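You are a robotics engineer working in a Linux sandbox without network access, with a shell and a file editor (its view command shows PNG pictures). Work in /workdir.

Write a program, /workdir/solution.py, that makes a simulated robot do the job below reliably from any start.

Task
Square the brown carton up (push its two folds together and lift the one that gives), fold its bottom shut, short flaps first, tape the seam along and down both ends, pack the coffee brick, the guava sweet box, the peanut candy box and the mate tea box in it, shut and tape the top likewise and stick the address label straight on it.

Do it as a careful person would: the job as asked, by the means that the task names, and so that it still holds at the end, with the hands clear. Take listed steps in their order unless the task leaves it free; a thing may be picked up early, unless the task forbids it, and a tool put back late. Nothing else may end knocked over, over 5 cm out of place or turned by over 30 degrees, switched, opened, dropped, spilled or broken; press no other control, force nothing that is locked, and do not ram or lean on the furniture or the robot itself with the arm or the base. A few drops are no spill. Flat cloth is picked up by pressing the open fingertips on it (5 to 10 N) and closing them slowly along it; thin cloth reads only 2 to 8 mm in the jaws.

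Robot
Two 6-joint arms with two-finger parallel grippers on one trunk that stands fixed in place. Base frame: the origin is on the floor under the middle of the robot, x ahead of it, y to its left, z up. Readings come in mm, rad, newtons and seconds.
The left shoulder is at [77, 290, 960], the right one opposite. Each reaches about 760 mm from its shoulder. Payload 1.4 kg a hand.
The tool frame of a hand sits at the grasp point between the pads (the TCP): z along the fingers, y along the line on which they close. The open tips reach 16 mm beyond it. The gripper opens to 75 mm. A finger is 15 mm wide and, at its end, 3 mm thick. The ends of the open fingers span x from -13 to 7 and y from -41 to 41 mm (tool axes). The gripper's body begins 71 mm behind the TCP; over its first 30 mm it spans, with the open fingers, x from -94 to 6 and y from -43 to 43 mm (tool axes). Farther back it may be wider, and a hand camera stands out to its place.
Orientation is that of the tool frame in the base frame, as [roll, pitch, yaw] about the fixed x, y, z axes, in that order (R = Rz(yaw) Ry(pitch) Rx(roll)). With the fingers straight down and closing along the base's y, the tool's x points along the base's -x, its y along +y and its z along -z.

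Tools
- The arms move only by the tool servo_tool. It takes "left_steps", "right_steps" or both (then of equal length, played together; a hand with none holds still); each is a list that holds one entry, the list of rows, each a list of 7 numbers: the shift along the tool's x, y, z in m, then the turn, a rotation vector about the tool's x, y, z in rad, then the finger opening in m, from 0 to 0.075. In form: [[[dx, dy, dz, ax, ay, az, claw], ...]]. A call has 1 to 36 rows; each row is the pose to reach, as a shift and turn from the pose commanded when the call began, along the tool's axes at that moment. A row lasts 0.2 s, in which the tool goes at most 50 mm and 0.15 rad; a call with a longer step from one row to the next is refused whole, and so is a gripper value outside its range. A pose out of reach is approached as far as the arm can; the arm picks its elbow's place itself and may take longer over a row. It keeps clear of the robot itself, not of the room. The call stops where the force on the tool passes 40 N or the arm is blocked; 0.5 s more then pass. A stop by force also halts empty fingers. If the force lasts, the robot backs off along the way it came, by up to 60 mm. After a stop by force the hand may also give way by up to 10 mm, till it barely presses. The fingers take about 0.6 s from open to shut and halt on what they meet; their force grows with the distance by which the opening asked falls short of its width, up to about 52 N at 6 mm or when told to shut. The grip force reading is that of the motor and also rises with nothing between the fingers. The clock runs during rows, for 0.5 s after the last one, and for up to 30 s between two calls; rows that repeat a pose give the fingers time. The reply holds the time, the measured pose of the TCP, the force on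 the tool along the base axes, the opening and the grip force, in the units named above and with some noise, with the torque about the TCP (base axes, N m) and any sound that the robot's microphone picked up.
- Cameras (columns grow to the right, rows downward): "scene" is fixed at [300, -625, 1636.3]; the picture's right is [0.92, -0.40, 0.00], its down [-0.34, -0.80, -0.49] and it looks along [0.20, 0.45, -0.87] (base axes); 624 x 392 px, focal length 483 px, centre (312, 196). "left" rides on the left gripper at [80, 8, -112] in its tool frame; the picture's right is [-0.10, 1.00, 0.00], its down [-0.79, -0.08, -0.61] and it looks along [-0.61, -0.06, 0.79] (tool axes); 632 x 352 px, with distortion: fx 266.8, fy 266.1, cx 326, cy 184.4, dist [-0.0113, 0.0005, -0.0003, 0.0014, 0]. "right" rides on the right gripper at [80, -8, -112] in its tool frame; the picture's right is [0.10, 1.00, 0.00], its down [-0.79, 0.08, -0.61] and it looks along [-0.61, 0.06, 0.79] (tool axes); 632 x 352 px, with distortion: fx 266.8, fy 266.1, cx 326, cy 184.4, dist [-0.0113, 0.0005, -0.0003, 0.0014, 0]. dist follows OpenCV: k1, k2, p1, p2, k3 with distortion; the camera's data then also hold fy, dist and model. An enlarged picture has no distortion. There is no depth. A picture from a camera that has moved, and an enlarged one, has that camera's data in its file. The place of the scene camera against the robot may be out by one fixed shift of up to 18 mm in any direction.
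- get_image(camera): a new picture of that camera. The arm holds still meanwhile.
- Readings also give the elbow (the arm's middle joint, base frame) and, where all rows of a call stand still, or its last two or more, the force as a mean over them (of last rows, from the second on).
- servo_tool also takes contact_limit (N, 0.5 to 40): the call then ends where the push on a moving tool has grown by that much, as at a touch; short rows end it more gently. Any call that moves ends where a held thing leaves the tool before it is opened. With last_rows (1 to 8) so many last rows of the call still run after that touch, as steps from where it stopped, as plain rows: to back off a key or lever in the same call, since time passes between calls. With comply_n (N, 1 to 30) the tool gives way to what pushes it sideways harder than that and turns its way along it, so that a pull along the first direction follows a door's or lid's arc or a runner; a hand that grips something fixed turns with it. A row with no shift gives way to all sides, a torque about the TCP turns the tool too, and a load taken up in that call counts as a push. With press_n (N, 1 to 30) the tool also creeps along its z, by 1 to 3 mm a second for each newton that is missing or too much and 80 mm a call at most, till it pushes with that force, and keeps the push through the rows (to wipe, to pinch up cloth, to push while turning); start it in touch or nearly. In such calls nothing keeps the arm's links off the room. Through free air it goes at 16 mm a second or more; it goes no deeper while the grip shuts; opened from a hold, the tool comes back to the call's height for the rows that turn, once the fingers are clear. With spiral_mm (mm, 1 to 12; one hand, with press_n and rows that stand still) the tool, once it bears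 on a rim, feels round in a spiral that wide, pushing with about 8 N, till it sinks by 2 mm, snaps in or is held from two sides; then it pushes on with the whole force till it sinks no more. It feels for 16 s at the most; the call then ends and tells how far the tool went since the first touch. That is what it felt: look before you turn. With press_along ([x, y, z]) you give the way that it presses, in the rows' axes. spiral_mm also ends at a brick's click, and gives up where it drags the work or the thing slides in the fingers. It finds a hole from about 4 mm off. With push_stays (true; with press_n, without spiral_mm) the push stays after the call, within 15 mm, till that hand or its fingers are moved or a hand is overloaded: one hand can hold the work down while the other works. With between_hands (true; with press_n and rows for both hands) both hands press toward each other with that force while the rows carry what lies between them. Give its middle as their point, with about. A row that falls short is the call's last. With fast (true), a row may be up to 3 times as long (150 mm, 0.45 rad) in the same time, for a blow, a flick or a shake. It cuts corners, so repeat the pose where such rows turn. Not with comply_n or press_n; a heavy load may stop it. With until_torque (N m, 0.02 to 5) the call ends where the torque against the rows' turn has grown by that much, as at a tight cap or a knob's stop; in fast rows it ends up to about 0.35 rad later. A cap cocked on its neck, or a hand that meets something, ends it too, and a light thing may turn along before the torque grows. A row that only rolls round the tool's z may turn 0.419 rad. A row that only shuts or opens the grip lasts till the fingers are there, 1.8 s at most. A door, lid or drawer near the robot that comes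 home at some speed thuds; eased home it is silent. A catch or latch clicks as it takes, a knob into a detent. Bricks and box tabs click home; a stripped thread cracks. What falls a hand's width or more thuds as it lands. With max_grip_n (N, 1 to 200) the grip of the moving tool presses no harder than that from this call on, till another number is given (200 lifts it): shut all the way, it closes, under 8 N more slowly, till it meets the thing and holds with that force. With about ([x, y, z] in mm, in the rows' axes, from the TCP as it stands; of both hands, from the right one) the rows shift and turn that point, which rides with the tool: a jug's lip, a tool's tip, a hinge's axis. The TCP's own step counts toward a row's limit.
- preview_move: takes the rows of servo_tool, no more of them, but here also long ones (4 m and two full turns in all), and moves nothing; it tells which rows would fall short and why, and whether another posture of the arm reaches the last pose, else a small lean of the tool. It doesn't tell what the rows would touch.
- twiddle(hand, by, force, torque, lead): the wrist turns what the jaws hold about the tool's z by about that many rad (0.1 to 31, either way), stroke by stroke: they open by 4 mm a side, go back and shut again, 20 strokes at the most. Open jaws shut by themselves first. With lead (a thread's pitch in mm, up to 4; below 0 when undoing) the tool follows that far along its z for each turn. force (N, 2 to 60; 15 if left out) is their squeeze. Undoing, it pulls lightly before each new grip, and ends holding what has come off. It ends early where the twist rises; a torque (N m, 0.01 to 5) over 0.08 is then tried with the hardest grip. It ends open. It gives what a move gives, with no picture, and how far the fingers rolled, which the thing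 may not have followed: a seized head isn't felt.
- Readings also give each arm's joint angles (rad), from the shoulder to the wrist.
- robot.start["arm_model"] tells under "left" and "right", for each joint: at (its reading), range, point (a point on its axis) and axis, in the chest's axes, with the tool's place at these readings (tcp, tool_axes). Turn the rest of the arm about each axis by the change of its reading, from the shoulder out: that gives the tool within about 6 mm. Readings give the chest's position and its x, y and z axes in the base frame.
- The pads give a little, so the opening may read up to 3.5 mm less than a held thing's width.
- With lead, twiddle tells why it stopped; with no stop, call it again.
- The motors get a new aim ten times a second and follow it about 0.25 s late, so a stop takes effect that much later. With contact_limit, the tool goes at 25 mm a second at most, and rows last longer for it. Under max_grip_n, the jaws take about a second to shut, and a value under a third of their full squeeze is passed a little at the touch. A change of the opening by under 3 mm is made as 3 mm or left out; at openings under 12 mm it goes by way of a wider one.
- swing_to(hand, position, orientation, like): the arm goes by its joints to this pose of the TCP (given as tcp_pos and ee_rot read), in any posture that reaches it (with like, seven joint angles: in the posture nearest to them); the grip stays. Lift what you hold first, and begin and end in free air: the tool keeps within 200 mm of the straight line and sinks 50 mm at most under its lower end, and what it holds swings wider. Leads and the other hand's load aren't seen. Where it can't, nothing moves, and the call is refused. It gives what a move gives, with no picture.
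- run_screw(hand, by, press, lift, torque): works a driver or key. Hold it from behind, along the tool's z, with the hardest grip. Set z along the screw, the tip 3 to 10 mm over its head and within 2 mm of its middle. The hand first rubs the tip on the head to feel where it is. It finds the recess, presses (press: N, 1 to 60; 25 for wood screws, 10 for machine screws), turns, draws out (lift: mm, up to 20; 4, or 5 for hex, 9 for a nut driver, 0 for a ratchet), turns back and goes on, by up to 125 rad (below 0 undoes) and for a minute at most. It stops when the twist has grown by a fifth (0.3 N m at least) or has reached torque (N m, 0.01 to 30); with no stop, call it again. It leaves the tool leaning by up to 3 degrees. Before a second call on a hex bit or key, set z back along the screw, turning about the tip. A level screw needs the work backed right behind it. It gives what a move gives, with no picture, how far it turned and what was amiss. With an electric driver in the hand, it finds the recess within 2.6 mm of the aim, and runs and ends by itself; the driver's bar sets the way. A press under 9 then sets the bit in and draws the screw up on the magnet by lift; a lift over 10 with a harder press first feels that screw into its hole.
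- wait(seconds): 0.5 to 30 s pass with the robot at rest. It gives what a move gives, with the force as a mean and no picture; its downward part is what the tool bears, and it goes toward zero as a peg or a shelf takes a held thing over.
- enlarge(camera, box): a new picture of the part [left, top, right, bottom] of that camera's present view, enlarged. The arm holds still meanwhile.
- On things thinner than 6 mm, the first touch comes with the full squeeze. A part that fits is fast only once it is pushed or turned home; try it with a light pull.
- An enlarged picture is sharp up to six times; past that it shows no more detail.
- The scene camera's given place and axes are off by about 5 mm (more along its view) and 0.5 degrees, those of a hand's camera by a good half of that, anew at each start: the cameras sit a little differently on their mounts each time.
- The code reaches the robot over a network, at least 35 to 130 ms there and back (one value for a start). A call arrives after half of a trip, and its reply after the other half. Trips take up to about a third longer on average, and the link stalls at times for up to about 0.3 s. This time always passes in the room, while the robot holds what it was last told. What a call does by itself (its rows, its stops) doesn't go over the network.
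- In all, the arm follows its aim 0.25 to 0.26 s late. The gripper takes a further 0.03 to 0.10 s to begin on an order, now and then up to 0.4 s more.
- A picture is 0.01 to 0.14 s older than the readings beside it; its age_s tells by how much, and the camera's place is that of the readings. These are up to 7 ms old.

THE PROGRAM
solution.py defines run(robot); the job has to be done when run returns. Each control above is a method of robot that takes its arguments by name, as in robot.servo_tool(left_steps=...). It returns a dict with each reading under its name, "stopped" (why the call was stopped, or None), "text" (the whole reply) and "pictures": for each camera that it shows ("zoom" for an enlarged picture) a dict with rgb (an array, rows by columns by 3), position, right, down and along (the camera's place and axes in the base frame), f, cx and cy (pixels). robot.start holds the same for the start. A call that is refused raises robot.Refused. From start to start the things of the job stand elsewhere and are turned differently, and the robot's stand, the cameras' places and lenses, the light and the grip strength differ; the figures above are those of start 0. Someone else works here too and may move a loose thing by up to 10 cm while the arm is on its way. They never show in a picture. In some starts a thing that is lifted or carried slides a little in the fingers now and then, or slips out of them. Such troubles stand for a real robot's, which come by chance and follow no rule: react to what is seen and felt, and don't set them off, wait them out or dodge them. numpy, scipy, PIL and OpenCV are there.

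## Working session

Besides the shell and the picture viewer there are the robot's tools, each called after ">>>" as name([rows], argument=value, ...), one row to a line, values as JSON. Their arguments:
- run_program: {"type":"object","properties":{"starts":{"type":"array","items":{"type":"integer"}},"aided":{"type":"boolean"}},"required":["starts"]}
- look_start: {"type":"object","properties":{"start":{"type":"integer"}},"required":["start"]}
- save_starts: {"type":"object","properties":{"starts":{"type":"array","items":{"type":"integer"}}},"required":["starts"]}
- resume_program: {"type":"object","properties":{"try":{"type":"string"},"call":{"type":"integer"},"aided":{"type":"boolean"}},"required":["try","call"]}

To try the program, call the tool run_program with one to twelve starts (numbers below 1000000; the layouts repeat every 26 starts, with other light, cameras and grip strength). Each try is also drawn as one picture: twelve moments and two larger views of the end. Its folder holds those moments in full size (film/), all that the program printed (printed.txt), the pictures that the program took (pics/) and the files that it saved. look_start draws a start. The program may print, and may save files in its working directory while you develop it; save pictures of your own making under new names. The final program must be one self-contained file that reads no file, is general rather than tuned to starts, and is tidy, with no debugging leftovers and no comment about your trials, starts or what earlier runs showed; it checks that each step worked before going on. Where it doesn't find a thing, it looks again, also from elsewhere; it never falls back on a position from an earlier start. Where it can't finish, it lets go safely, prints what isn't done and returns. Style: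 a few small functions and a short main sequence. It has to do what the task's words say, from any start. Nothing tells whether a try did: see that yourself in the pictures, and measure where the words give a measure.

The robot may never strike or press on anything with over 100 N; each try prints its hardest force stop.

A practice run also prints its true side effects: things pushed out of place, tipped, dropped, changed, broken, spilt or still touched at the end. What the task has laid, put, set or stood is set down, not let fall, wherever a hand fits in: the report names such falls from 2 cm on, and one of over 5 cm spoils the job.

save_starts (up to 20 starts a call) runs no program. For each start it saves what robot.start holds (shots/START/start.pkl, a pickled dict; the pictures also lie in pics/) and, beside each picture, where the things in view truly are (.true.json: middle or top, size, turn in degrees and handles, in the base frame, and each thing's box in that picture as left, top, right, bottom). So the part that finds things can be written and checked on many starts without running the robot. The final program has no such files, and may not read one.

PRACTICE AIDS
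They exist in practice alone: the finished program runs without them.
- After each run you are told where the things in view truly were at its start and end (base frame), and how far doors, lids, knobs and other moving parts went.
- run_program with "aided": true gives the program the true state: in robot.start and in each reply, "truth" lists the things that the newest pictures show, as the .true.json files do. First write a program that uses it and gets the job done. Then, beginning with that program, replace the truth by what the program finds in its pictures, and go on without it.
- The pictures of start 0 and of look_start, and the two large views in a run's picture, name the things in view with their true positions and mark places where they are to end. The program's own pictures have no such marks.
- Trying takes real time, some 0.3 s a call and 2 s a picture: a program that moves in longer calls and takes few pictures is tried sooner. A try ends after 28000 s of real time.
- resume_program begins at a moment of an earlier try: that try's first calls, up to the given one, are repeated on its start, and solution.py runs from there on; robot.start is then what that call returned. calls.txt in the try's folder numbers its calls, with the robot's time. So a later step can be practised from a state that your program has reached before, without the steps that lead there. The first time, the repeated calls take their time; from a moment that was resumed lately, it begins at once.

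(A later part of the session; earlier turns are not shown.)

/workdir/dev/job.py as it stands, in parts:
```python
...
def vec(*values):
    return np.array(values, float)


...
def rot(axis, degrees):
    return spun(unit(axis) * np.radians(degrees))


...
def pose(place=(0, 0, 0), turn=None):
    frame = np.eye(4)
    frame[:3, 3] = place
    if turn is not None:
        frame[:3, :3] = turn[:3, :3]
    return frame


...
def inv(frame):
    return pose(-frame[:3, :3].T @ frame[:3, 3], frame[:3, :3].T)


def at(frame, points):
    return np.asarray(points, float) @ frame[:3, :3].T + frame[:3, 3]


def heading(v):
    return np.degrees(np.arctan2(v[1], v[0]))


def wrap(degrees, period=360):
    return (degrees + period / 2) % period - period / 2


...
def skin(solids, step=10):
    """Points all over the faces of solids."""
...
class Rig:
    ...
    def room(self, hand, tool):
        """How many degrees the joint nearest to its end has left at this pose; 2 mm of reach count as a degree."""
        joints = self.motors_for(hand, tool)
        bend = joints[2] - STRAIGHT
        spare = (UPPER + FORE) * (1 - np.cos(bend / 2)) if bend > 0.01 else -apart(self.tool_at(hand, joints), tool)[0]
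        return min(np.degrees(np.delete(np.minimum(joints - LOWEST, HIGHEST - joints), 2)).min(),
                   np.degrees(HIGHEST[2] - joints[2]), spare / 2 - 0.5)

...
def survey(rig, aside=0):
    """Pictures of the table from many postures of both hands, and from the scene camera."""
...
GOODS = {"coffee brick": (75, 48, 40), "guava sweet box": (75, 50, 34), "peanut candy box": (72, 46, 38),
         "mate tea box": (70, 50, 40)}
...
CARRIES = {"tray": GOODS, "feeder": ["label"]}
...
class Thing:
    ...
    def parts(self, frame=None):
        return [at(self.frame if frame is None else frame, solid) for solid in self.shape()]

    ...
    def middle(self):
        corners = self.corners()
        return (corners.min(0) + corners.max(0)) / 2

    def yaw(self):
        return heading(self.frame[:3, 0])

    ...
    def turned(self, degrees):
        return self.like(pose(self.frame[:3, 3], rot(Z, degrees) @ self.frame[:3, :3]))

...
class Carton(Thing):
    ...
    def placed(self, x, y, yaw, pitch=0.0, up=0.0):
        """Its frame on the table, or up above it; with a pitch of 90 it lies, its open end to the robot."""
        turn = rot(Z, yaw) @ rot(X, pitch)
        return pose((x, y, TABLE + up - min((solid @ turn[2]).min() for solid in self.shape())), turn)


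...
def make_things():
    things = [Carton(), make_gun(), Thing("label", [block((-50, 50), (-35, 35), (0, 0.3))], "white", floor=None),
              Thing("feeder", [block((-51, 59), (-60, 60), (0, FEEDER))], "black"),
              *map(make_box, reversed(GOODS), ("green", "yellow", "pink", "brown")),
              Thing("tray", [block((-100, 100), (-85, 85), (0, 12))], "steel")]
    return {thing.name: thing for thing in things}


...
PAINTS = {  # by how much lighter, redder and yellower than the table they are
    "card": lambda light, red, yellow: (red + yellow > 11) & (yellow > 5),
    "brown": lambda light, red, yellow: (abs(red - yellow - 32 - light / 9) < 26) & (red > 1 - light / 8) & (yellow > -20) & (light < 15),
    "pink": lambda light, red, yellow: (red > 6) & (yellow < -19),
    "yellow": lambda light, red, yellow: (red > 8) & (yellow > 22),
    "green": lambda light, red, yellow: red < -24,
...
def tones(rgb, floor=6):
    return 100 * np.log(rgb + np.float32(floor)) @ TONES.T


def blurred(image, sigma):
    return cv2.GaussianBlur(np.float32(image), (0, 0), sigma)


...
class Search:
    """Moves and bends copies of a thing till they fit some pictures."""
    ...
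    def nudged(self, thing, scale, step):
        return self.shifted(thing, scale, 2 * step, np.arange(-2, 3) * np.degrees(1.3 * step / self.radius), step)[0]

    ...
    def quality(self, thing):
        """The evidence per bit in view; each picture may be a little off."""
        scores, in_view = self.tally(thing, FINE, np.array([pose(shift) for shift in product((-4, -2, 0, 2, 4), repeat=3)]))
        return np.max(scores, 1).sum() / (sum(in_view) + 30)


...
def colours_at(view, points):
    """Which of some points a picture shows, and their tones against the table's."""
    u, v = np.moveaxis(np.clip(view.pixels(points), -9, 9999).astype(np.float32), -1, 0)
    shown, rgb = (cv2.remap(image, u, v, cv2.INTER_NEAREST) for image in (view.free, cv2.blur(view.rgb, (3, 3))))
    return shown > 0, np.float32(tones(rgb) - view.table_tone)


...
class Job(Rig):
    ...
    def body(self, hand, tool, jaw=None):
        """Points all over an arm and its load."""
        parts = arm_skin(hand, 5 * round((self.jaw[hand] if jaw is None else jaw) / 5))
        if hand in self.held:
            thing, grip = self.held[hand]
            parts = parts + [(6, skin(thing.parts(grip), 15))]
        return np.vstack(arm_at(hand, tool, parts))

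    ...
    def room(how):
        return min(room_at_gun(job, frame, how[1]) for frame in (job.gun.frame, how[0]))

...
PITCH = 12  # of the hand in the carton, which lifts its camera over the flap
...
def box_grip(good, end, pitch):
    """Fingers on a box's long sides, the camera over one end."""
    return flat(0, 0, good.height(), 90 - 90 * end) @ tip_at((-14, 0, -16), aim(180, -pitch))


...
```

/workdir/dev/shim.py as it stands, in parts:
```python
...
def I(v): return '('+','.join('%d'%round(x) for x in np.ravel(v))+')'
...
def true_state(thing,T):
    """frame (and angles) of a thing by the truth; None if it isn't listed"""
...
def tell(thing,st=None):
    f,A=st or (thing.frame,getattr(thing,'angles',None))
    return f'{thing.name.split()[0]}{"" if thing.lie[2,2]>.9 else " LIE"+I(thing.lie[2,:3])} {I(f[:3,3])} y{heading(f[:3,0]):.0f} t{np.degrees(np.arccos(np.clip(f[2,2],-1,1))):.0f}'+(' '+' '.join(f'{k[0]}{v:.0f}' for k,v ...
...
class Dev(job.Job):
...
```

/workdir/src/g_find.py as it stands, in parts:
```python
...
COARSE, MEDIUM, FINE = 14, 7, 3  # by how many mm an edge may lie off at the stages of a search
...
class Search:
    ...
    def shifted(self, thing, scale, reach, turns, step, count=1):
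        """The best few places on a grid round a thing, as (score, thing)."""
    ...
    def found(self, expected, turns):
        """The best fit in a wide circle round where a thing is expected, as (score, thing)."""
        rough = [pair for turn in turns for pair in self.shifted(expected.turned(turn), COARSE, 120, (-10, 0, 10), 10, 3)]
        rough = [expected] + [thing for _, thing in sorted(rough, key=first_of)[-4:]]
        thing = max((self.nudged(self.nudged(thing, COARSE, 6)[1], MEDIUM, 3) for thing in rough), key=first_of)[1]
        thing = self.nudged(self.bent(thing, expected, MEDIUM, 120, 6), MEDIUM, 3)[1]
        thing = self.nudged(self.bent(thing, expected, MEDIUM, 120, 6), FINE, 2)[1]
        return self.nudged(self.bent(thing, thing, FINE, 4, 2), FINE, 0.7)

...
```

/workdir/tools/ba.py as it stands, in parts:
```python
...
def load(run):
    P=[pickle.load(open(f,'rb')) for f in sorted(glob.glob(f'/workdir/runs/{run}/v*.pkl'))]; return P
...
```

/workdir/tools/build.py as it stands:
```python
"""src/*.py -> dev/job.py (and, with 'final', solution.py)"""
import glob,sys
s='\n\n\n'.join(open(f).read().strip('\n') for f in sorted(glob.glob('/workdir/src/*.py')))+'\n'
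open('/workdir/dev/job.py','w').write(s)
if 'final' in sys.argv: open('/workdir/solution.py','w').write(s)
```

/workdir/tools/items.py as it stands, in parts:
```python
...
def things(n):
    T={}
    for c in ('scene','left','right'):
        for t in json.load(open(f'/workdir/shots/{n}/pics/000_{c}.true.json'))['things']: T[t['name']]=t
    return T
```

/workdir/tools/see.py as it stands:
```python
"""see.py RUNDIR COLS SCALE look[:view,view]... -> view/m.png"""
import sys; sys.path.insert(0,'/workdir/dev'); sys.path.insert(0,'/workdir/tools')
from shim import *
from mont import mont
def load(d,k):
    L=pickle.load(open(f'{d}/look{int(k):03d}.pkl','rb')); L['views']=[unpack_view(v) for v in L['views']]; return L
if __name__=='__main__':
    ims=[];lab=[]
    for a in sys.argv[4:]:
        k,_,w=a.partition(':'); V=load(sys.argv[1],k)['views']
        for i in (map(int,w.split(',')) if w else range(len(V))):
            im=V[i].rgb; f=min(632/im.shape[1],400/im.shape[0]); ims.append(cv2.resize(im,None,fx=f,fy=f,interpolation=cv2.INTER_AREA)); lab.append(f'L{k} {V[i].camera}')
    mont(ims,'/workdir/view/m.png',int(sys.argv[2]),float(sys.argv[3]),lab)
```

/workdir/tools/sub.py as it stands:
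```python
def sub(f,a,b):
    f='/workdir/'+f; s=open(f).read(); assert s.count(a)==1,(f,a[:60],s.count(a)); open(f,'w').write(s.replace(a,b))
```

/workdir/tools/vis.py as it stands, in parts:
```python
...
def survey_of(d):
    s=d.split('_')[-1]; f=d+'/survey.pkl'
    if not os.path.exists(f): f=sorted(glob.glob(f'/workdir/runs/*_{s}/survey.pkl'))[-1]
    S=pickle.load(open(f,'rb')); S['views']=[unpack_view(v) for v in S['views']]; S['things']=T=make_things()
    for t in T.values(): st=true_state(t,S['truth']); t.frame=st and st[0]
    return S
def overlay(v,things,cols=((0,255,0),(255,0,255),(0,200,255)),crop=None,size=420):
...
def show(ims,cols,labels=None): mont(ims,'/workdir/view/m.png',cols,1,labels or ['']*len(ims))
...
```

```bash
cd /workdir && cat tools/evs.py tools/vis.py; cat src/z_main.py src/m_pack.py; head -3 runs/120_start95/log.txt
```

```text
"""evs.py [glob]: find_things on all saved surveys"""
from vis import *
from multiprocessing import Pool
import job as J,shim,types
J.fit=shim.real_fit
def one(d):
    S=survey_of(d); g=types.SimpleNamespace(things=make_things(),table_tone={c:np.zeros(3) for c in('scene','left','right')}); Q={}
    for v in S['views']: v.table_tone=g.table_tone[v.camera]
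    shim.Q.clear(); t0=time.time(); shim.real_find(g,S['views'])
    for n,q,t in shim.Q: Q.setdefault(n,[]).append('%d'%(100*q)+'x'*int(max(errors(t,S['things'][n])*vec(1,2,1))>12))
    return d.split('/')[-1][1:].replace('_start',':')+' '+' '.join(n[:3]+('' if t.seen and max(errors(t,S['things'][n])*vec(1,2,1))<8 else I(errors(t,S['things'][n])[:2]) if t.seen else 'NO')+'/'.join(Q[n]) for n,t in g.things.items())+' %.0fs'%(time.time()-t0)
if __name__=='__main__':
    for r in Pool(2).imap(one,[os.path.dirname(f) for f in sorted(glob.glob(f'/workdir/runs/{(sys.argv+["*"])[1]}/survey.pkl'))]): print(r,flush=True)
"""dataset helpers for the vision work"""
import sys,glob,warnings; sys.path.insert(0,'/workdir/tools')
from see import *
from copy import deepcopy
def remake(t,st=None):
    n=make_things()[t.name]; n.frame=t.frame; n.lie=getattr(t,'lie',np.eye(4)); n.floor=t.floor; n.upset=getattr(t,'upset',False) or bool(os.environ.get('UP'))
    if t.name=='carton': n.angles=dict(t.angles); n.other_end=t.other_end
    if st:
        n.frame=st[0]
        if st[1]: n.angles.update(st[1])
    return n
def survey_of(d):
    s=d.split('_')[-1]; f=d+'/survey.pkl'
    if not os.path.exists(f): f=sorted(glob.glob(f'/workdir/runs/*_{s}/survey.pkl'))[-1]
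    S=pickle.load(open(f,'rb')); S['views']=[unpack_view(v) for v in S['views']]; S['things']=T=make_things()
    for t in T.values(): st=true_state(t,S['truth']); t.frame=st and st[0]
    return S
def overlay(v,things,cols=((0,255,0),(255,0,255),(0,200,255)),crop=None,size=420):
    im=v.rgb.copy(); im[v.free==0]//=2; U=[]
    for t in things:
        m=Mesh(t.shape(),4 if t.name!='carton' else 7); C=np.vstack([np.vstack(p) for p in t.parts()]); P=m.rim@C; U.append(v.pixels(P[m.unhidden(P,m.planes(C),v.frame[:3,3])]))
    h,w=im.shape[:2]; lo,hi=np.zeros(2),vec(w,h)
    if crop is not None:
        u=np.vstack(U); u=u[((u>=0)&(u<(w,h))).all(1)]
        if len(u)>5: c=(u.min(0)+u.max(0))/2; r=max(np.ptp(u,axis=0)/(1.3,1))/2+crop; lo,hi=c-r*vec(1.3,1),c+r*vec(1.3,1)
    k=size/(hi-lo)[0]; im=cv2.warpAffine(im,np.array([[k,0,-k*lo[0]],[0,k,-k*lo[1]]]),(size,int((hi-lo)[1]*k)),flags=cv2.INTER_LINEAR)
    for i,u in enumerate(U):
        for p in (u-lo)*k:
            if np.abs(p).max()<3000: cv2.circle(im,tuple(np.round(p).astype(int).tolist()),0,cols[i%len(cols)],-1)
    return im
def show(ims,cols,labels=None): mont(ims,'/workdir/view/m.png',cols,1,labels or ['']*len(ims))
TAB=np.array([(x,y,740.) for x in range(345,690,15) for y in range(-700,250,15)])
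def refs(d):
    f='/workdir/cal/ref'+d.split('start')[-1]+'.pkl'
    if not os.path.exists(f):
        def samp(v):
            u=np.round(v.pixels(TAB)).astype(int); h,w=v.free.shape; u=u[(u>=0).all(1)&(u[:,0]<w)&(u[:,1]<h)]; u=u[v.free[u[:,1],u[:,0]]>0]; return tones(v.rgb[u[:,1],u[:,0]])
        V=survey_of(d)['views']; pickle.dump({c:np.median(np.vstack([samp(v) for v in V if v.camera==c]),0) for c in ('scene','left','right')},open(f,'wb'))
    return pickle.load(open(f,'rb'))
def case(name):
    r,s,k=name.split(':'); d=f'/workdir/runs/{int(r):03d}_start{s}'; L=load(d,k)
    for v in L['views']:
        if not hasattr(v,'table_tone'): v.table_tone=refs(d)[v.camera]
    L['prior']=remake(L['thing'])
    if L['thing'].name=='carton': L['prior'].solids=L['thing'].solids or ([STRIP] if L['thing'].solids is None and 'tape' in L['where'] and len(L['views'])==3 and L['thing'].angles['far']>85 else [])
    L['prior'].seen=remake(getattr(L['thing'],'seen',None) or L['thing']); L['real']=L['true'] and remake(L['thing'],L['true']); L['others']=[remake(o) for o in L['others']]; return L
def errors(t,r):
    per=180 if t.name in GOODS or t.name in('tray','label') else 90 if t.name=='feeder' else 360
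    return norm((t.frame-r.frame)[:2,3]),abs(wrap(t.yaw()-r.yaw(),per)),max([abs(t.angles[k]-r.angles[k]) for k in t.angles] or [0])
# ---------------------------------------------------------------- the job

def get_ready(job):
    views = survey(job)
    points = calibrate(job, views)
    if not find_things(job, views) and not find_things(job, survey(job, aside=50)):
        raise Trouble("some things can't be found: " + ", ".join(name for name, thing in job.things.items() if not thing.seen))
    job.overview, job.clutter, job.gun_home = views[0], clutter(job, points), job.gun.frame


def shut_bottom(job):
    set_upright(job)
    fold_flaps(job)


def put_gun_back(job):
    move_gun(job, job.gun_home)


STEPS = (("find the things", get_ready), ("square the carton up", square_up), ("fold its bottom shut", shut_bottom),
         ("tape its bottom", tape), ("turn it over", turn_over), ("pack the goods", pack), ("fold its top shut", fold_flaps),
         ("tape its top", tape), ("put the tape gun back", put_gun_back), ("stick the label on", label_carton))


def run(robot):
    job = Job(robot)
    for number, (_, step) in enumerate(STEPS):
        try:
            step(job)
        except Exception as trouble:
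            print(f"Stopped, as {trouble}. Not done:", ", ".join(words for words, _ in STEPS[number:]))
            with suppress(Trouble, robot.Refused):
                withdraw(job)
            break
    for hand in SIDE:
        with suppress(Trouble, robot.Refused):
            job.park(hand)
# ---------------------------------------------------------------- packing

PITCH = 12  # of the hand in the carton, which lifts its camera over the flap
SLOTS = [vec(x, y, -47) for y in (40, -24) for x in (44, -44)]  # on the carton's floor


def box_grip(good, end, pitch):
    """Fingers on a box's long sides, the camera over one end."""
    return flat(0, 0, good.height(), 90 - 90 * end) @ tip_at((-14, 0, -16), aim(180, -pitch))


def grip_for(job, hand, good, frames, obstacles, least, leans=(0, 6, ASKEW)):
    """The most upright grip with which a hand has room at a box in these frames; None if there is none."""
    pitches = (12, 4, 20, -4) if hand == "right" else (0, 12, -12, 24, -24, -36)
    for lean, pitch, end in product(leans, pitches, (1, -1)):
        tools = (job.leant(hand, pose(up * Z) @ frame @ box_grip(good, end, pitch), 4, most)
                 for up, most in ((0, lean), (45, 20)) for frame in frames)
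        if all(job.ease(hand, [tool], obstacles, 65) > least for tool in tools):
            return end, pitch


def around(job, good):
    return job.obstacles(*SIDE, good, job.things["tray"])


def take_box(job, hand, good, how):
    grip, obstacles = box_grip(good, *how), around(job, good)
    jaw = best((72, 67, 62), lambda jaw: gap(job.body(hand, good.frame @ grip, jaw), obstacles), 7)
    take(job, hand, good, grip, jaw, (28, 58), squeeze=12)
    good.floor = TRAY_FLOOR
    job.go(hand, job.leant(hand, pose(50 * Z) @ job.goal[hand], 3), speed=100)


def level_place(job, good, place):
    """The place lowered on the tray's floor or the table; None if the tray's rim or the table's edge is in the way."""
    corners = np.abs(at(inv(job.things["tray"].frame), np.vstack(good.parts(place)[0])))[:, :2] - (100, 85)
    on_tray, beside = corners.max() < -8, corners.min(0).max() > 14 and place[0, 3] > nearest_corner(job, "tray")[0] + 5
    if on_tray or beside:
        return pose((*place[:2, 3], TABLE + 4 * on_tray), place)


def free_places(job, good, obstacles):
    """Places with room for a box, those nearest to the right shoulder first."""
    spots = sorted(product(range(300, 481, 20), range(-120, 141, 20)), key=lambda spot: norm(spot - shoulder("right")[:2]))
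    places = (level_place(job, good, flat(*spot, TABLE, yaw)) for spot, yaw in product(spots, (135, 90, 0)))
    return [place for place in places if place is not None and gap(skin(good.parts(place)), obstacles) > 18]


def bring_near(job, good, least):
    """The left hand sets a box where the right one can take it. Tells whether there was such a place."""
    obstacles = around(job, good)
    if not grip_for(job, "left", good, [good.frame], obstacles, least):
        return False
    for (lean, room), place in product(((2, 7), (6, 5), (6, 3)), free_places(job, good, obstacles)):
        if grip_for(job, "right", good, [place], obstacles, room, [lean]):
            for turned in (place, place @ flat(0, 0, 0, 180)):
                if how := grip_for(job, "left", good, [good.frame, turned], obstacles, least):
                    job.park("right")
                    take_box(job, "left", good, how)
                    put_down(job, "left", turned, job.width("left") + 17, above=45)
                    job.look(good)
                    return True
    return False


def shove(job, good):
    """The fingertips push a box out of a place where it can't be gripped. Tells whether they could get behind it."""
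    obstacles, everything, middle = around(job, good), job.obstacles(*SIDE), good.middle()
    tilted = level_place(job, good, good.frame) is None

    def worth(push):
        place = pose(push) @ good.frame
        gripped = any(grip_for(job, hand, good, [place], obstacles, 3, [6]) for hand in SIDE)
        gaps = [min(gap(skin(good.parts(pose(share * push) @ good.frame)), obstacles), 12) for share in (0.5, 1)]
        return 20 * gripped + sum(gaps) - norm(middle + push - job.things["tray"].middle()) / 5

    def way(push, hand, toward, tilt):
        start = middle + (((good.corners() - middle) @ unit(push)).min() - 16) * unit(push)
        turn = job.leant(hand, tip_at(start, aim(toward, tilt)))[:3, :3]
        return [tip_at(start, turn), tip_at(start + push + 12 * unit(push), turn)]

    def ease(how):
        start, end = way(*how)
        return min(job.ease(how[1], [start, start @ pose(-50 * Z)], everything, 0), job.ease(how[1], [end], obstacles, 0))

    pushes = [rot(Z, good.yaw() + angle) @ (length * X) for angle, length in product(range(0, 360, 45), (25, 45, 70))]
    pushes = [push for push in pushes if level_place(job, good, pose(push) @ good.frame) is not None
              or tilted and push @ (job.things["tray"].middle() - middle) > 0]
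    for push in sorted(pushes, key=worth, reverse=True):
        how = best(product([push], SIDE, range(0, 360, 45), (0, 30, -30)), ease, 3)
        if ease(how) > 0:
            hand, (start, end) = how[1], way(*how)
            job.park(other(hand))
            job.travel(hand, start @ pose(-50 * Z), 0)
            job.settle(hand)
            if job.go(hand, start, contact_limit=10):
                job.go(hand, end, speed=40)
            job.go(hand, job.raised(hand, pose(-8 * unit(push)) @ job.goal[hand] @ pose(-50 * Z), 10), speed=80)
            good.frame, good.upset = pose(push) @ good.frame, True
            job.look(good)
            return True
    return False


def inside(carton, good, margin=0):
    return all(np.abs(at(inv(carton.frame), good.middle())) < vec(85, 62, 35) + margin)


def open_slots(packed):
    """Where a box can lie among those in the carton: in the free slots, or else on a flat box that fills one."""
    free, filled = [], []
    for slot in SLOTS:
        there = [points - slot for points in packed if (np.abs(points - slot)[:, :2] < (33, 20)).all(1).any()]
        if not there:
            free.append(slot)
        elif len(there) == 1 and norm(there[0].mean(0)[:2]) < 18 and there[0][:, 2].max() < 45:
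            filled.append(slot + np.ptp(there[0][:, 2]) * Z)
    return free + filled or SLOTS


def put_in(job, good, how, slot):
    carton, home, floor = job.carton, good.frame, TABLE + 54 + slot[2]
    job.park("left")
    take_box(job, "right", good, how)
    off = at(job.held["right"][1] @ box_grip(good, *how), TIP) - TIP
    lean = rot(X, np.interp(slot[1], (-24, 40), (-1.5, 12)))  # keeps the hand off the long walls
    tool = carton.frame @ pose(slot, lean) @ box_grip(good, np.sign(slot[0]), PITCH) @ pose(-off[0] * X)
    lowest = np.sort(np.vstack(good.parts(tool @ job.held["right"][1])[0])[:, 2])[:3].mean()  # a tilted box is pressed level
    tool = pose((floor + 2 - lowest) * Z) @ tool
    inward = -carton.frame[:3, :3] @ (slot * (0.5, 0.5, 0))
    way = [job.raised("right", pose(share * inward) @ tool, TABLE + up - floor) for share, up in ((1, 220), (1, 160), (0, 112))]
    way.append(pose(45 * Z) @ tool)
    job.travel("right", way[0])
    job.go("right", way[1:], speed=100)
    job.settle("right")
    job.go("right", tool, contact_limit=10)
    if job.read("right")[2, 3] > tool[2, 3] + 12:
        job.go("right", way[::-1], speed=100)
        put_down(job, "right", home, 72, above=50)
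        raise Missed(f"the {good.name} came down on something", good)
    job.let_go("right")
    job.grip("right", job.width("right") + 10)
    job.go("right", way[::-1], speed=100)
    good.frame, good.floor = carton.frame @ pose(slot), floor
    if not job.glance(good, ["right"]):
        job.look(good)


def review(job, goods):
    """Finds the goods and their tray anew, as one may have moved another."""
    tray = job.things["tray"]
    job.travel("left", job.watching("left", tray), 75)
    views = [job.photo("left")] + job.scene_photos(tray)
    for thing in (*goods, tray):
        fit(thing, views, job.all_but(thing))


def pack_next(job, waiting, slot):
    """Packs the first of the goods that a hand can get at, or brings it within reach."""
    for least, good in product((3, 1, 0), waiting):
        if how := grip_for(job, "right", good, [good.frame], around(job, good), least):
            put_in(job, good, how, slot)
            job.look(job.carton, ["right"])
            return
        if bring_near(job, good, least):
            return
    if not any(shove(job, good) for good in waiting):
        raise Trouble(f"no hand can get at the {waiting[0].name}")
    review(job, waiting)


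def pack(job):
    waiting, packed, carton, misses = [job.things[name] for name in GOODS], [], job.carton, 0
    for _ in range(30):
        for good in [good for good in waiting if inside(carton, good)]:
            packed.append(at(inv(carton.frame), skin(good.parts())))
            waiting.remove(job.things.pop(good.name))
            misses = 0
        if not waiting:
            return
        reposition(job, FOLD_YAW)
        for good in (good for good in waiting if inside(carton, good, 35)):  # the carton may have shoved it
            job.look(good)
        try:
            slots = open_slots(packed)
            pack_next(job, waiting, slots[misses // 3 % len(slots)])
        except Missed as miss:
            recover(job, miss)
            job.look(carton, ["right"])
            review(job, [good for good in waiting if not inside(carton, good)])
            misses += 1
    raise Trouble("not all of the goods are in the carton")
found car40 e(-4,1,0) tap35 e(-1,1,0) lab55 e(-4,0,0) fee38 e(-5,-1,0) mat43 e(-2,0,0) pea38 e(-3,1,0) gua34 e(-2,0,0) cof20/21/21 e(-2,-1,0) tra28 e(-2,150,0) y-82 90s
CK 0 call 67
[70 t=140] L1 take_gun>take:1216 tape (483,-448,740) y-2 t0 e(-1,0,0) q38
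```

```bash
cd /workdir/tools && cat > /tmp/t.py <<'E'
import sys; sys.path.insert(0,'/workdir/tools')
from vis import *
import job as J,shim,types
J.fit=shim.real_fit
S=survey_of('/workdir/runs/120_start95'); g=types.SimpleNamespace(things=make_things(),table_tone={c:np.zeros(3) for c in('scene','left','right')})
for v in S['views']: v.table_tone=g.table_tone[v.camera]
used=[]
rb=J.best_fit
def bf(e,V,o):
    if e.name=='tray': used[:]=V
    return rb(e,V,o)
J.best_fit=bf
shim.real_find(g,S['views'])
t=g.things['tray']; r=S['things']['tray']; print(tell(t),tell(r))
s=Search(t,used,[o for o in g.things.values() if o is not t]); print(s.quality(t),s.quality(r),s.nudged(t,3,1)[0],s.nudged(r,3,2)[0])
show([overlay(v,[t,r],crop=25,size=500) for v in used],3)
E
python3 /tmp/t.py; python3 - <<'E'
import sys; sys.path.insert(0,'/workdir/tools')
from vis import *
seen=set()
for f in sorted(glob.glob('/workdir/runs/*/survey.pkl'))[::-1]:
    l=int(f.split('start')[1].split('/')[0])%26
    if l in seen: continue
    T=pickle.load(open(f,'rb'))['truth']
    try:
        th=make_things()
        for t in th.values(): t.frame=true_state(t,T)[0]
    except Exception: continue
    seen.add(l); m=np.mean([th[n].middle() for n in GOODS],0); print(l,I((m-th['tray'].middle())[:2]),I([wrap(th[n].yaw()-th['tray'].yaw(),180) for n in GOODS]),I([th['tray'].yaw()]),I(at(inv(th['feeder'].frame),th['label'].middle())),end=' | ')
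E
```

```text
tray (416,312,740) y11 t0 tray (418,162,740) y-87 t0
0.2945584159451414 0.3941346329056033 699.9569695717053 510.8333688251748
18 (0,0) (2,-3,-1,3) (7) (-33,0,76) | 17 (0,0) (2,-3,-1,3) (-87) (-33,-1,76) | 16 (0,0) (2,-3,-1,3) (-90) (-32,-1,76) | 14 (0,0) (2,-3,-1,3) (-90) (-33,0,76) | 11 (0,0) (2,-3,-1,3) (81) (-33,0,76) | 10 (0,0) (2,-3,-1,3) (-103) (-33,1,76) | 5 (0,0) (2,-3,-1,3) (-90) (-33,0,76) | 9 (0,0) (2,-3,-1,3) (87) (-33,0,76) | 22 (0,0) (2,-3,-1,3) (10) (-33,0,76) | 12 (0,0) (2,-3,-1,3) (-90) (-33,0,76) | 3 (0,0) (2,-3,-1,3) (-81) (-33,0,76) | 15 (0,0) (2,-3,-1,3) (-97) (-33,1,76) | 13 (0,0) (2,-3,-1,3) (-97) (-33,0,76) | 4 (0,0) (2,-3,-1,3) (-90) (-33,0,76) | 2 (0,0) (2,-3,-1,3) (-96) (-34,0,76) | 0 (0,0) (2,-3,-1,3) (91) (-33,0,76) | 23 (0,0) (2,-3,-1,3) (-87) (-33,0,76) | 7 (0,0) (2,-3,-1,3) (-177) (-33,0,76) | 6 (0,0) (2,-3,-1,3) (97) (-33,0,76) | 1 (0,0) (2,-3,-1,3) (-90) (-34,0,76) | 8 (0,0) (2,-3,-1,3) (172) (-33,0,76) | 25 (0,0) (2,-3,-1,3) (-85) (-33,0,76) | 24 (0,0) (2,-3,-1,3) (-89) (-33,-1,76) | 21 (0,0) (2,-3,-1,3) (-92) (-32,0,76) | 20 (0,0) (2,-3,-1,3) (10) (-34,0,76) | 19 (0,0) (2,-3,-1,3) (89) (-32,-1,76) | 
```

View /workdir/view/m.png

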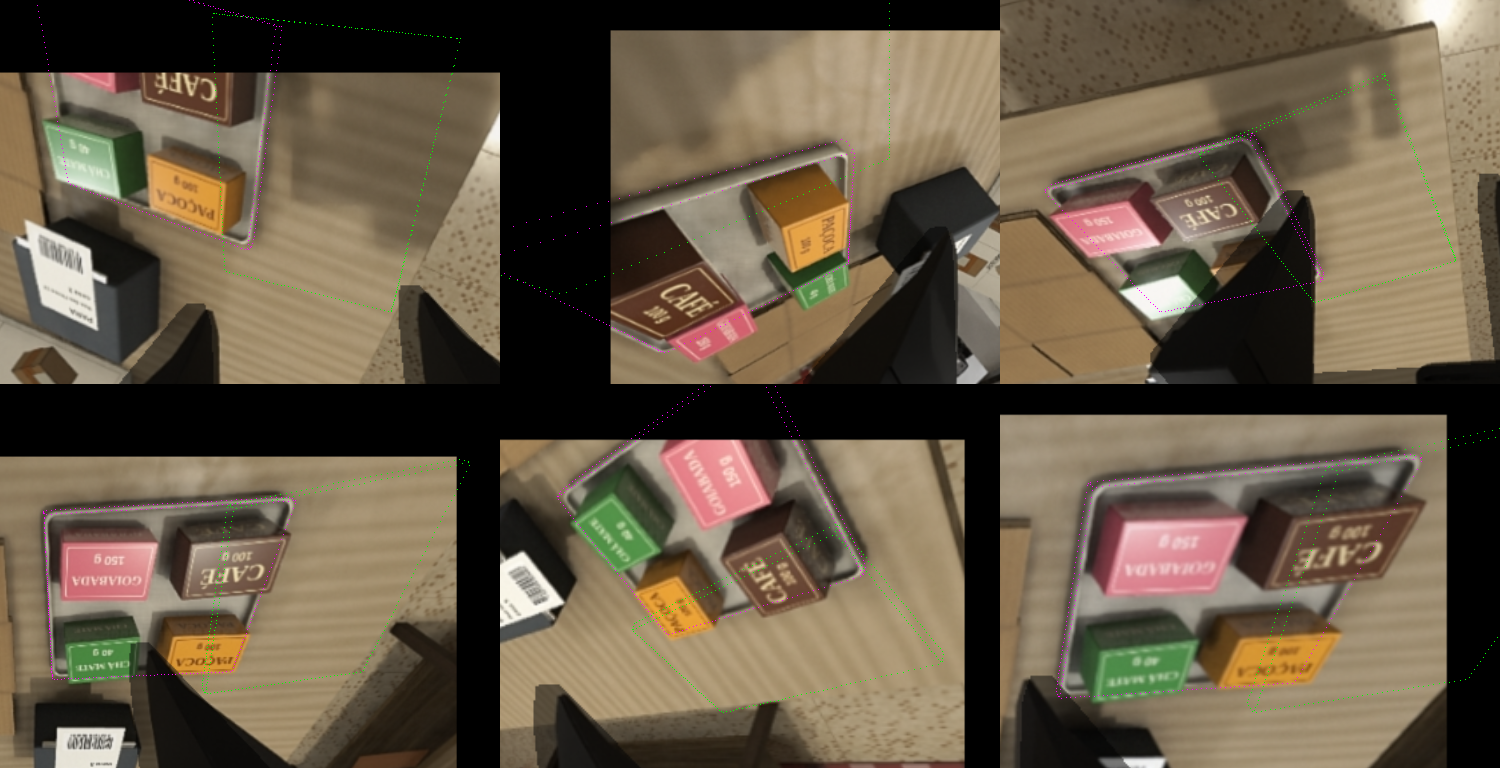

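```bash
cd /workdir && cat > /tmp/p.py <<'E'
import sys; sys.path.insert(0,'/workdir/tools')
from sub import sub
sub('src/g_find.py','''        rough = [pair for turn in turns for pair in self.shifted(expected.turned(turn), COARSE, 120, (-10, 0, 10), 10, 3)]
''','''        reach = 40 if expected.name in CARRIES else 120
        rough = [pair for turn in turns for pair in self.shifted(expected.turned(turn), COARSE, reach, (-10, 0, 10), 10, 3)]
''')
E
python3 /tmp/p.py && python3 tools/build.py && cat solution.py && cd tools && time python3 evs.py '120_*'
```

```text
import sys; sys.path.insert(0,'/workdir/dev')
from shim import *
OPT.update(truth=False,gun=False)
def run(robot): runner(robot, range(0,10))
20:83 car43 tap31 lab56 fee44 mat40 pea33 gua42 cof24/29/29 tra44 21s
20:88 car45 tap33 lab54 fee41 mat38 pea37 gua32 cof33 tra41 19s
20:89 car45 tap35 lab55 fee41 mat40 pea37 gua37 cof27/29/28 tra44 21s
20:92 car45 tap27/3x/30 lab54 fee41 mat39 pea38 gua40 cof26/23/27 tra39 30s
20:94 car45 tap35 lab54 fee44 mat41 pea30 gua37 cof26/26/33 tra41 20s
20:95 car40 tap35 lab55 fee38 mat43 pea38 gua34 cof20/21/21 tra40 21s
20:96 car45 tap32 lab53 fee38 mat43 pea28/28/30 gua38 cof25/25/27 tra40 23s
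real	1m24.145s
user	2m29.893s
sys	0m4.356s
```

```bash
cd /workdir && for f in runs/1[0-2]*/log.txt runs/09[09]*/log.txt; do echo -n "$(basename $(dirname $f) | sed 's/_start/:/') $(grep -o 'cof[0-9/]*' $f | head -1) L[$(grep -E ' coffee' $f | grep -oE 'q-?[0-9]+$' | tr -d q | tr '\n' ' ')] | "; done; echo; cat > /tmp/t.py <<'E'
import sys; sys.path.insert(0,'/workdir/tools')
from vis import *
import job as J,shim,types
J.fit=shim.real_fit
name='coffee brick'
S=survey_of('/workdir/runs/'+sys.argv[1]); g=types.SimpleNamespace(things=make_things(),table_tone={c:np.zeros(3) for c in('scene','left','right')})
for v in S['views']: v.table_tone=g.table_tone[v.camera]
used=[]
rb=J.best_fit
def bf(e,V,o):
    if e.name==name and not used: used[:]=V
    return rb(e,V,o)
J.best_fit=bf
shim.real_find(g,S['views'])
t=g.things[name]; r=S['things'][name]; print(tell(t),tell(r))
ims=[overlay(v,[t],crop=10,size=260) for v in used]
for v in used:
    w=copy(v); c=cv2.split(np.float32(tones(blurred(v.rgb,1.2))-v.table_tone)); w.rgb=np.uint8(np.dstack([PAINTS['brown'](*c)*255,PAINTS['steel'](*c)*120,0*c[0]])); ims.append(overlay(w,[t],crop=10,size=260))
    s=Search(t,[v],[o for o in g.things.values() if o is not t]); print('%.2f'%s.quality(t),I(v.table_tone),I(colours_at(v,(t.middle()+20*Z+vec(15,15,0))[None,None])[1]))
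show(ims,6)
E
python3 /tmp/t.py 120_start95
```

```text
100:36  L[] | 101:47  L[] | 102:57 cof24/28/28 L[32 31 ] | 102:60 cof32 L[28 33 37 32 ] | 102:62 cof35 L[36 31 ] | 102:66 cof25/21/26 L[32 30 ] | 102:68 cof27/27/33 L[38 32 ] | 102:70 cof26/26/28 L[23 33 ] | 102:74 cof30 L[21 16 32 ] | 103:53 cof30 L[36 30 36 34 ] | 103:55 cof25/25/23 L[28 31 34 29 ] | 103:58 cof24/24/24 L[24 28 ] | 103:59 cof29/29/29 L[37 21 34 29 35 32 ] | 103:63 cof30 L[] | 103:68 cof27/27/33 L[37 32 ] | 103:75 cof23/23/24 L[33 31 ] | 104:58  L[] | 105:63  L[] | 106:68  L[] | 107:55  L[] | 108:52 cof30 L[34 25 30 30 ] | 108:54 cof28/27/30 L[36 33 37 32 ] | 108:56 cof25/25/33 L[35 35 36 33 ] | 108:61 cof28/29/28 L[24 25 ] | 108:64 cof26/27/31 L[34 32 34 23 ] | 108:65 cof21/23/24 L[25 27 35 32 ] | 108:67 cof28/27/29 L[33 32 38 35 ] | 116:12 cof23/24/28 L[] | 116:15 cof28/25/28 L[] | 116:3 cof26/26/23 L[] | 117:12 cof23/23/27 L[28 26 33 22 25 ] | 117:22 cof31 L[23 20 21 12 20 28 19 20 18 15 21 19 14 21 19 16 21 20 16 ] | 117:5 cof26/31 L[37 28 26 33 36 18 38 18 20 31 ] | 118:12 cof23/24/28 L[26 25 33 23 25 30 29 32 32 29 25 30 29 ] | 118:22 cof31 L[23 19 28 26 30 31 31 31 24 23 24 20 34 ] | 118:9 cof28/30 L[25 34 24 38 38 37 37 43 18 26 37 ] | 120:83 cof24/29/29 L[28 33 ] | 120:88 cof33 L[40 31 ] | 120:89 cof27/29/28 L[18 32 ] | 120:92 cof26/23/27 L[] | 120:94 cof26/26/33 L[37 33 ] | 120:95 cof20/21/21 L[31 29 37 29 ] | 120:96 cof25/25/27 L[23 32 ] | 090:26 cof29/28/26 L[33 27 27 31 ] | 090:33 cof30 L[32 28 33 26 ] | 090:35 cof28/30 L[22 33 ] | 090:36 cof34 L[] | 090:37 cof29/30 L[16 31 ] | 090:38 cof23/25/28 L[] | 090:39 cof26/25/26 L[] | 090:41 cof27/25/29 L[31 24 35 30 ] | 099:36 cof33 L[37 29 ] | 099:43 cof22/22/27 L[25 27 37 33 ] | 099:44 cof23/23/26 L[24 28 ] | 099:45 cof26/28/25 L[34 36 ] |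 099:46 cof24/26/25 L[28 33 ] | 099:47 cof26/26/30 L[34 30 34 32 ] | 099:50 cof23/24/23 L[22 21 25 29 ] | 099:51 cof29/27/28 L[35 30 ] | 
coffee (370,209,744) y-85 t0 coffee (372,210,744) y-85 t0
0.19 (477,19,28) (20,-4,-22)
0.12 (477,19,28) (-15,5,-17)
0.21 (477,19,28) (-41,18,1)
0.29 (478,13,22) (-57,27,5)
0.15 (477,19,28) (-41,17,-7)
0.12 (477,19,28) (-24,8,-10)
```

View /workdir/view/m.png

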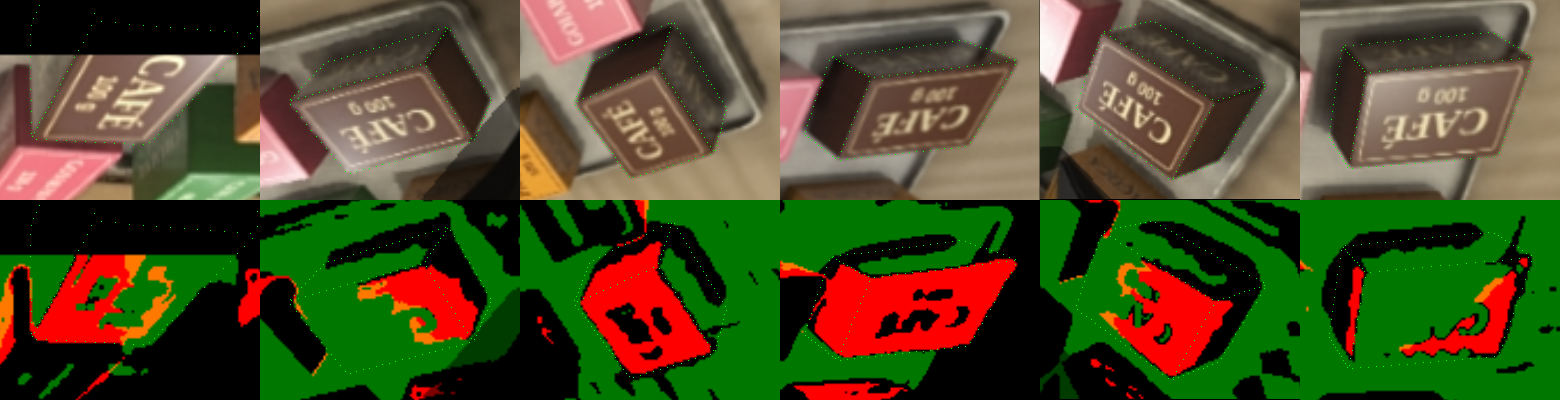

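```bash
cd /workdir && grep -c "came down" runs/120_*/log.txt runs/108_*/log.txt runs/119_*/printed.txt | tr '\n' ' '; cat > tools/inside.py <<'E'
"""inside.py RUNGLOB: true and seen places of the packed boxes in the carton's frame"""
from vis import *
for d in sorted(glob.glob('/workdir/runs/'+sys.argv[1])):
    out=[]
    for line in open(d+'/log.txt'):
        m=re.search(r' L(\d+) \S*put_in',line)
        if not m: continue
        L=pickle.load(open(f'{d}/look{int(m[1]):03d}.pkl','rb')); c=[o for o in L['others'] if o.name=='carton'][0]; st=true_state(c,L['truth'])
        if not st or not L['true']: continue
        f=inv(st[0])@L['true'][0]; s=re.search(r'\((\d+),(-?\d+),(\d+)\)',line)
        out.append(L['thing'].name[:3]+I(f[:2,3])+'y%d'%wrap(heading(f[:3,0]),180)+' s'+I(at(inv(c.frame),vec(*map(int,s.groups())))[:2]))
    print(d[-11:],*out)
E
cd tools && python3 inside.py '1[02][08]_*'
```

```text
runs/120_start83/log.txt:0 runs/120_start88/log.txt:0 runs/120_start89/log.txt:1 runs/120_start92/log.txt:0 runs/120_start94/log.txt:0 runs/120_start95/log.txt:0 runs/120_start96/log.txt:0 runs/108_start52/log.txt:0 runs/108_start54/log.txt:0 runs/108_start56/log.txt:0 runs/108_start61/log.txt:0 runs/108_start64/log.txt:0 runs/108_start65/log.txt:0 runs/108_start67/log.txt:0 runs/119_start79/printed.txt:1 runs/119_start81/printed.txt:0 runs/119_start83/printed.txt:0 runs/119_start84/printed.txt:0 runs/119_start85/printed.txt:1 runs/119_start86/printed.txt:0 runs/119_start88/printed.txt:2 100_start36
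108_start52 cof(37,40)y3 s(39,41) gua(-44,37)y-1 s(-40,40) pea(43,-11)y3 s(43,-11) mat(-43,-21)y-1 s(-41,-21)
108_start54 cof(43,38)y5 s(44,38) gua(-49,32)y3 s(-45,35) pea(39,-20)y-1 s(40,-22) mat(-61,-24)y2 s(-58,-24)
108_start56 cof(39,36)y0 s(41,39) gua(-47,36)y1 s(-44,38) pea(42,-21)y-1 s(40,-22) mat(-45,-22)y-1 s(-41,-22)
108_start61 cof(46,38)y-1 s(48,37) pea(-42,39)y-2 s(-42,38) gua(41,-21)y-2 s(41,-24) mat(-49,-21)y0 s(-47,-27)
108_start64 gua(46,39)y-1 s(44,40) cof(-47,35)y1 s(-45,38) pea(48,-22)y1 s(52,-21)
108_start65 cof(41,37)y0 s(41,36) gua(-43,37)y2 s(-43,38) pea(44,-20)y-2 s(44,-24) mat(-49,-22)y0 s(-48,-24)
108_start67 cof(40,38)y2 s(42,37) gua(-45,35)y3 s(-44,39) pea(38,-19)y-1 s(39,-22) mat(-47,-23)y2 s(-45,-24)
120_start83 cof(42,37)y0 s(44,38) gua(-42,35)y-2 s(-38,38) pea(39,-11)y0 s(43,-13) mat(-48,-21)y1 s(-42,-23)
120_start88 cof(49,36)y-2 s(50,30) gua(-48,36)y0 s(-44,36) pea(40,-19)y-1 s(43,-22) mat(-50,-22)y0 s(-48,-26)
120_start89 cof(42,36)y-1 s(43,36) pea(-43,38)y-4 s(-41,38) gua(39,-16)y1 s(39,-10) mat(-48,-20)y-1 s(-45,-20)
120_start92
120_start94 cof(48,35)y-4 s(47,35) gua(-43,33)y1 s(-39,38) pea(44,-13)y-2 s(43,-13) mat(-50,-21)y1 s(-48,-23)
120_start95 cof(40,37)y1 s(42,38) gua(-46,38)y-2 s(-44,39) pea(42,-18)y-1 s(42,-20) mat(-39,-23)y0 s(-40,-23)
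120_start96 cof(38,39)y1 s(41,38) gua(-43,37)y0 s(-41,35) pea(45,-16)y0 s(47,-17) mat(-44,-21)y0 s(-44,-24)
```

```bash
cd /workdir && cat src/b_arm.py | sed -n 1,82p | grep -n "" | sed -n 48,82p; cat > /tmp/t.py <<'E'
import sys; sys.path.insert(0,'/workdir/tools')
from vis import *
import shim
g=Dev.__new__(Dev); g.__dict__.update(pickle.load(open('/workdir/runs/120_start89/ck_4.pkl','rb'))); G[0]=g
c=g.carton; good=g.things['mate tea box']; print(tell(c))
for cx in (405,425,445):
  c.frame=c.placed(cx,-216,-88); T=cKDTree(skin(c.parts(),3))
  for x in (44,-44):
    o=[]
    for y,l in ((40,12),(43,12),(43,14),(-24,-1.5),(-30,-1.5),(-30,-4),(-30,-7)):
        tool=c.frame@pose((x,y,-47),rot(X,l))@box_grip(good,np.sign(x),PITCH)
        B=g.body('right',tool,60); d=T.query(B)[0]
        o.append(f'y{y}/{l}: room{g.room("right",tool):.0f},{g.room("right",pose(45*Z)@tool):.0f} gap{d.min():.0f}@{I(at(inv(c.frame),B[d.argmin()]))}')
    print(cx,x,*o)
E
python3 /tmp/t.py; grep -B8 -A3 "put_in:1974" runs/120_start89/trace.txt | cut -c1-200
```

```text
48:    return np.column_stack([np.cross(frame[:3, :3] @ axis, point - frame[:3, 3])
49:                            for frame, axis in zip(frames, (-s * Z, Y, Y, Y, s * X, s * Z))])
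50:
51:
52:def sag(hand, joints):
53:    """How far the hand's weight bends the joints unseen."""
54:    return -0.009 * GIVE * jacobian(hand, joints, at(fk(hand, joints), (-30, 0, -100)))[2]
55:
56:
57:def loaded(hand, tool, force, point=TIP):
58:    """The pose to ask for so that the soft arm, with its tool held at a pose, pushes with this force."""
59:    joints = ik(hand, tool)
60:    return fk(hand, joints + jacobian(hand, joints, at(tool, point)).T @ force / 1000 / STIFFNESS)
61:
62:
63:def arm_solids(hand, jaw):
64:    """The arm's solids, each with the number of the link that carries it."""
65:    side = 8 * SIDE[hand]
66:    fingers = [np.vstack([block((back, 6), sorted((k * jaw / 2, k * (jaw / 2 + thick))), (z,))
67:                          for z, back, thick in ((-58, -72, 21), (16, -5, 3.5))]) for k in (-1, 1)]
68:    tool = fingers + [block((-94, 6), (-44, 44), (-101, -66)), drum(-44, 0, 36, (-200, -101)),
69:                      block((6, 92), (side - 14, side + 14), (-128, -102))]
70:    return [(6, solid) for solid in tool] + [
71:        (3, block((-38, 38), (-38, 38), (-74, 35))), (3, at(pose((0, 0, -74), rot(Y, 90)), drum(0, 0, 30, (30, 90)))),
72:        (2, block((-40, 250), (-34, 34), (21, 89))), (1, block((-55, 55), (-55, 55), (0, 300)))]
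73:
74:
75:@lru_cache(maxsize=None)
76:def arm_skin(hand, jaw):
77:    return [(link, skin([solid], 10 if link > 2 else 20)) for link, solid in arm_solids(hand, jaw)]
78:
79:
80:def arm_at(hand, tool, parts):
81:    frames = links(hand, ik(hand, tool))
82:    return [at(frames[link], part) for link, part in parts]
carton (420,-218,794) y-87 t0 n0 r0 f0 l0 c90
405 44 y40/12: room47,47 gap1@(-67,74,123) y43/12: room47,47 gap1@(-31,75,41) y43/14: room47,47 gap2@(-80,76,124) y-24/-1.5: room44,35 gap2@(-104,55,120) y-30/-1.5: room44,36 gap0@(1,-79,48) y-30/-4: room41,32 gap1@(-37,-75,42) y-30/-7: room37,28 gap0@(-70,75,100)
405 -44 y40/12: room23,23 gap2@(46,77,129) y43/12: room23,23 gap1@(31,75,41) y43/14: room23,23 gap2@(56,73,44) y-24/-1.5: room23,23 gap2@(56,-73,36) y-30/-1.5: room23,23 gap0@(-1,-79,48) y-30/-4: room23,23 gap1@(37,-75,42) y-30/-7: room23,23 gap1@(36,79,107)
425 44 y40/12: room46,46 gap1@(-58,77,128) y43/12: room46,46 gap1@(-31,75,41) y43/14: room46,46 gap2@(-69,80,126) y-24/-1.5: room41,33 gap1@(-103,56,120) y-30/-1.5: room42,34 gap0@(1,-79,48) y-30/-4: room39,30 gap1@(-37,-75,42) y-30/-7: room34,26 gap1@(-100,51,122)
425 -44 y40/12: room23,23 gap2@(47,77,129) y43/12: room23,23 gap1@(31,75,41) y43/14: room23,23 gap2@(56,73,44) y-24/-1.5: room23,23 gap2@(56,-73,36) y-30/-1.5: room23,23 gap0@(-1,-79,48) y-30/-4: room23,23 gap1@(37,-75,42) y-30/-7: room23,23 gap1@(37,79,106)
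445 44 y40/12: room45,45 gap1@(-65,75,124) y43/12: room45,44 gap1@(-65,78,124) y43/14: room45,45 gap1@(-85,75,126) y-24/-1.5: room39,31 gap2@(-102,57,120) y-30/-1.5: room40,32 gap0@(1,-79,48) y-30/-4: room36,28 gap1@(-37,-75,42) y-30/-7: room31,24 gap0@(-70,75,100)
445 -44 y40/12: room24,24 gap2@(47,77,129) y43/12: room24,24 gap1@(31,75,41) y43/14: room24,24 gap2@(56,73,44) y-24/-1.5: room23,23 gap2@(56,-73,36) y-30/-1.5: room23,23 gap0@(-1,-79,48) y-30/-4: room23,23 gap1@(37,-75,42) y-30/-7: room23,23 gap1@(75,75,126)
435 t948 take:1222 |r (331,103,804) e(-1,-1,-2) F(-2,-2,0) w72  
436 t950 take:1224 |r (332,104,769) e(0,0,2) F(0,0,1) w72  
437 t953 take:1225 |r (333,106,767) e(0,2,0) F(-2,-2,0) w49  
438 t954 take_box:1867 |r (331,103,819) e(-1,-1,1) F(2,2,-1) w49   *mate (331,89,794) y83 t0
439 t958 <genexpr>:1098 |r (336,101,1007) e(4,0,-1) F(2,3,2) w49   *mate (335,88,979) y85 t0
440 t963 put_in:1969 |r (409,-211,983) e(-2,2,-1) F(2,0,0) w49   *mate (407,-194,966) y-85 t0
441 t966 put_in:1970 |r (399,-192,813) e(1,0,-3) F(0,0,0) w49   *mate (398,-176,797) y-87 t0
442 t968 put_in:1972 |r (397,-194,784) e(-1,-2,13) F(0,0,3) w49   *mate (397,-177,767) y-87 t0
444 t972 put_in:1974 |r (410,-212,983) e(-1,2,-1) F(0,1,-2) w49   *mate (407,-194,966) y-84 t0
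445 t979 <genexpr>:1098 |r (331,103,1011) e(0,2,4) F(-2,-3,-2) w49   *mate (329,92,983) y84 t0
446 t981 put_down:1234 |r (330,102,819) e(-1,-3,2) F(-2,-3,-1) w49   *mate (329,88,796) y83 t0
447 t982 put_down:1236 |r (331,104,771) e(0,0,0) F(0,0,0) w49   *mate (331,89,748) y83 t0
```

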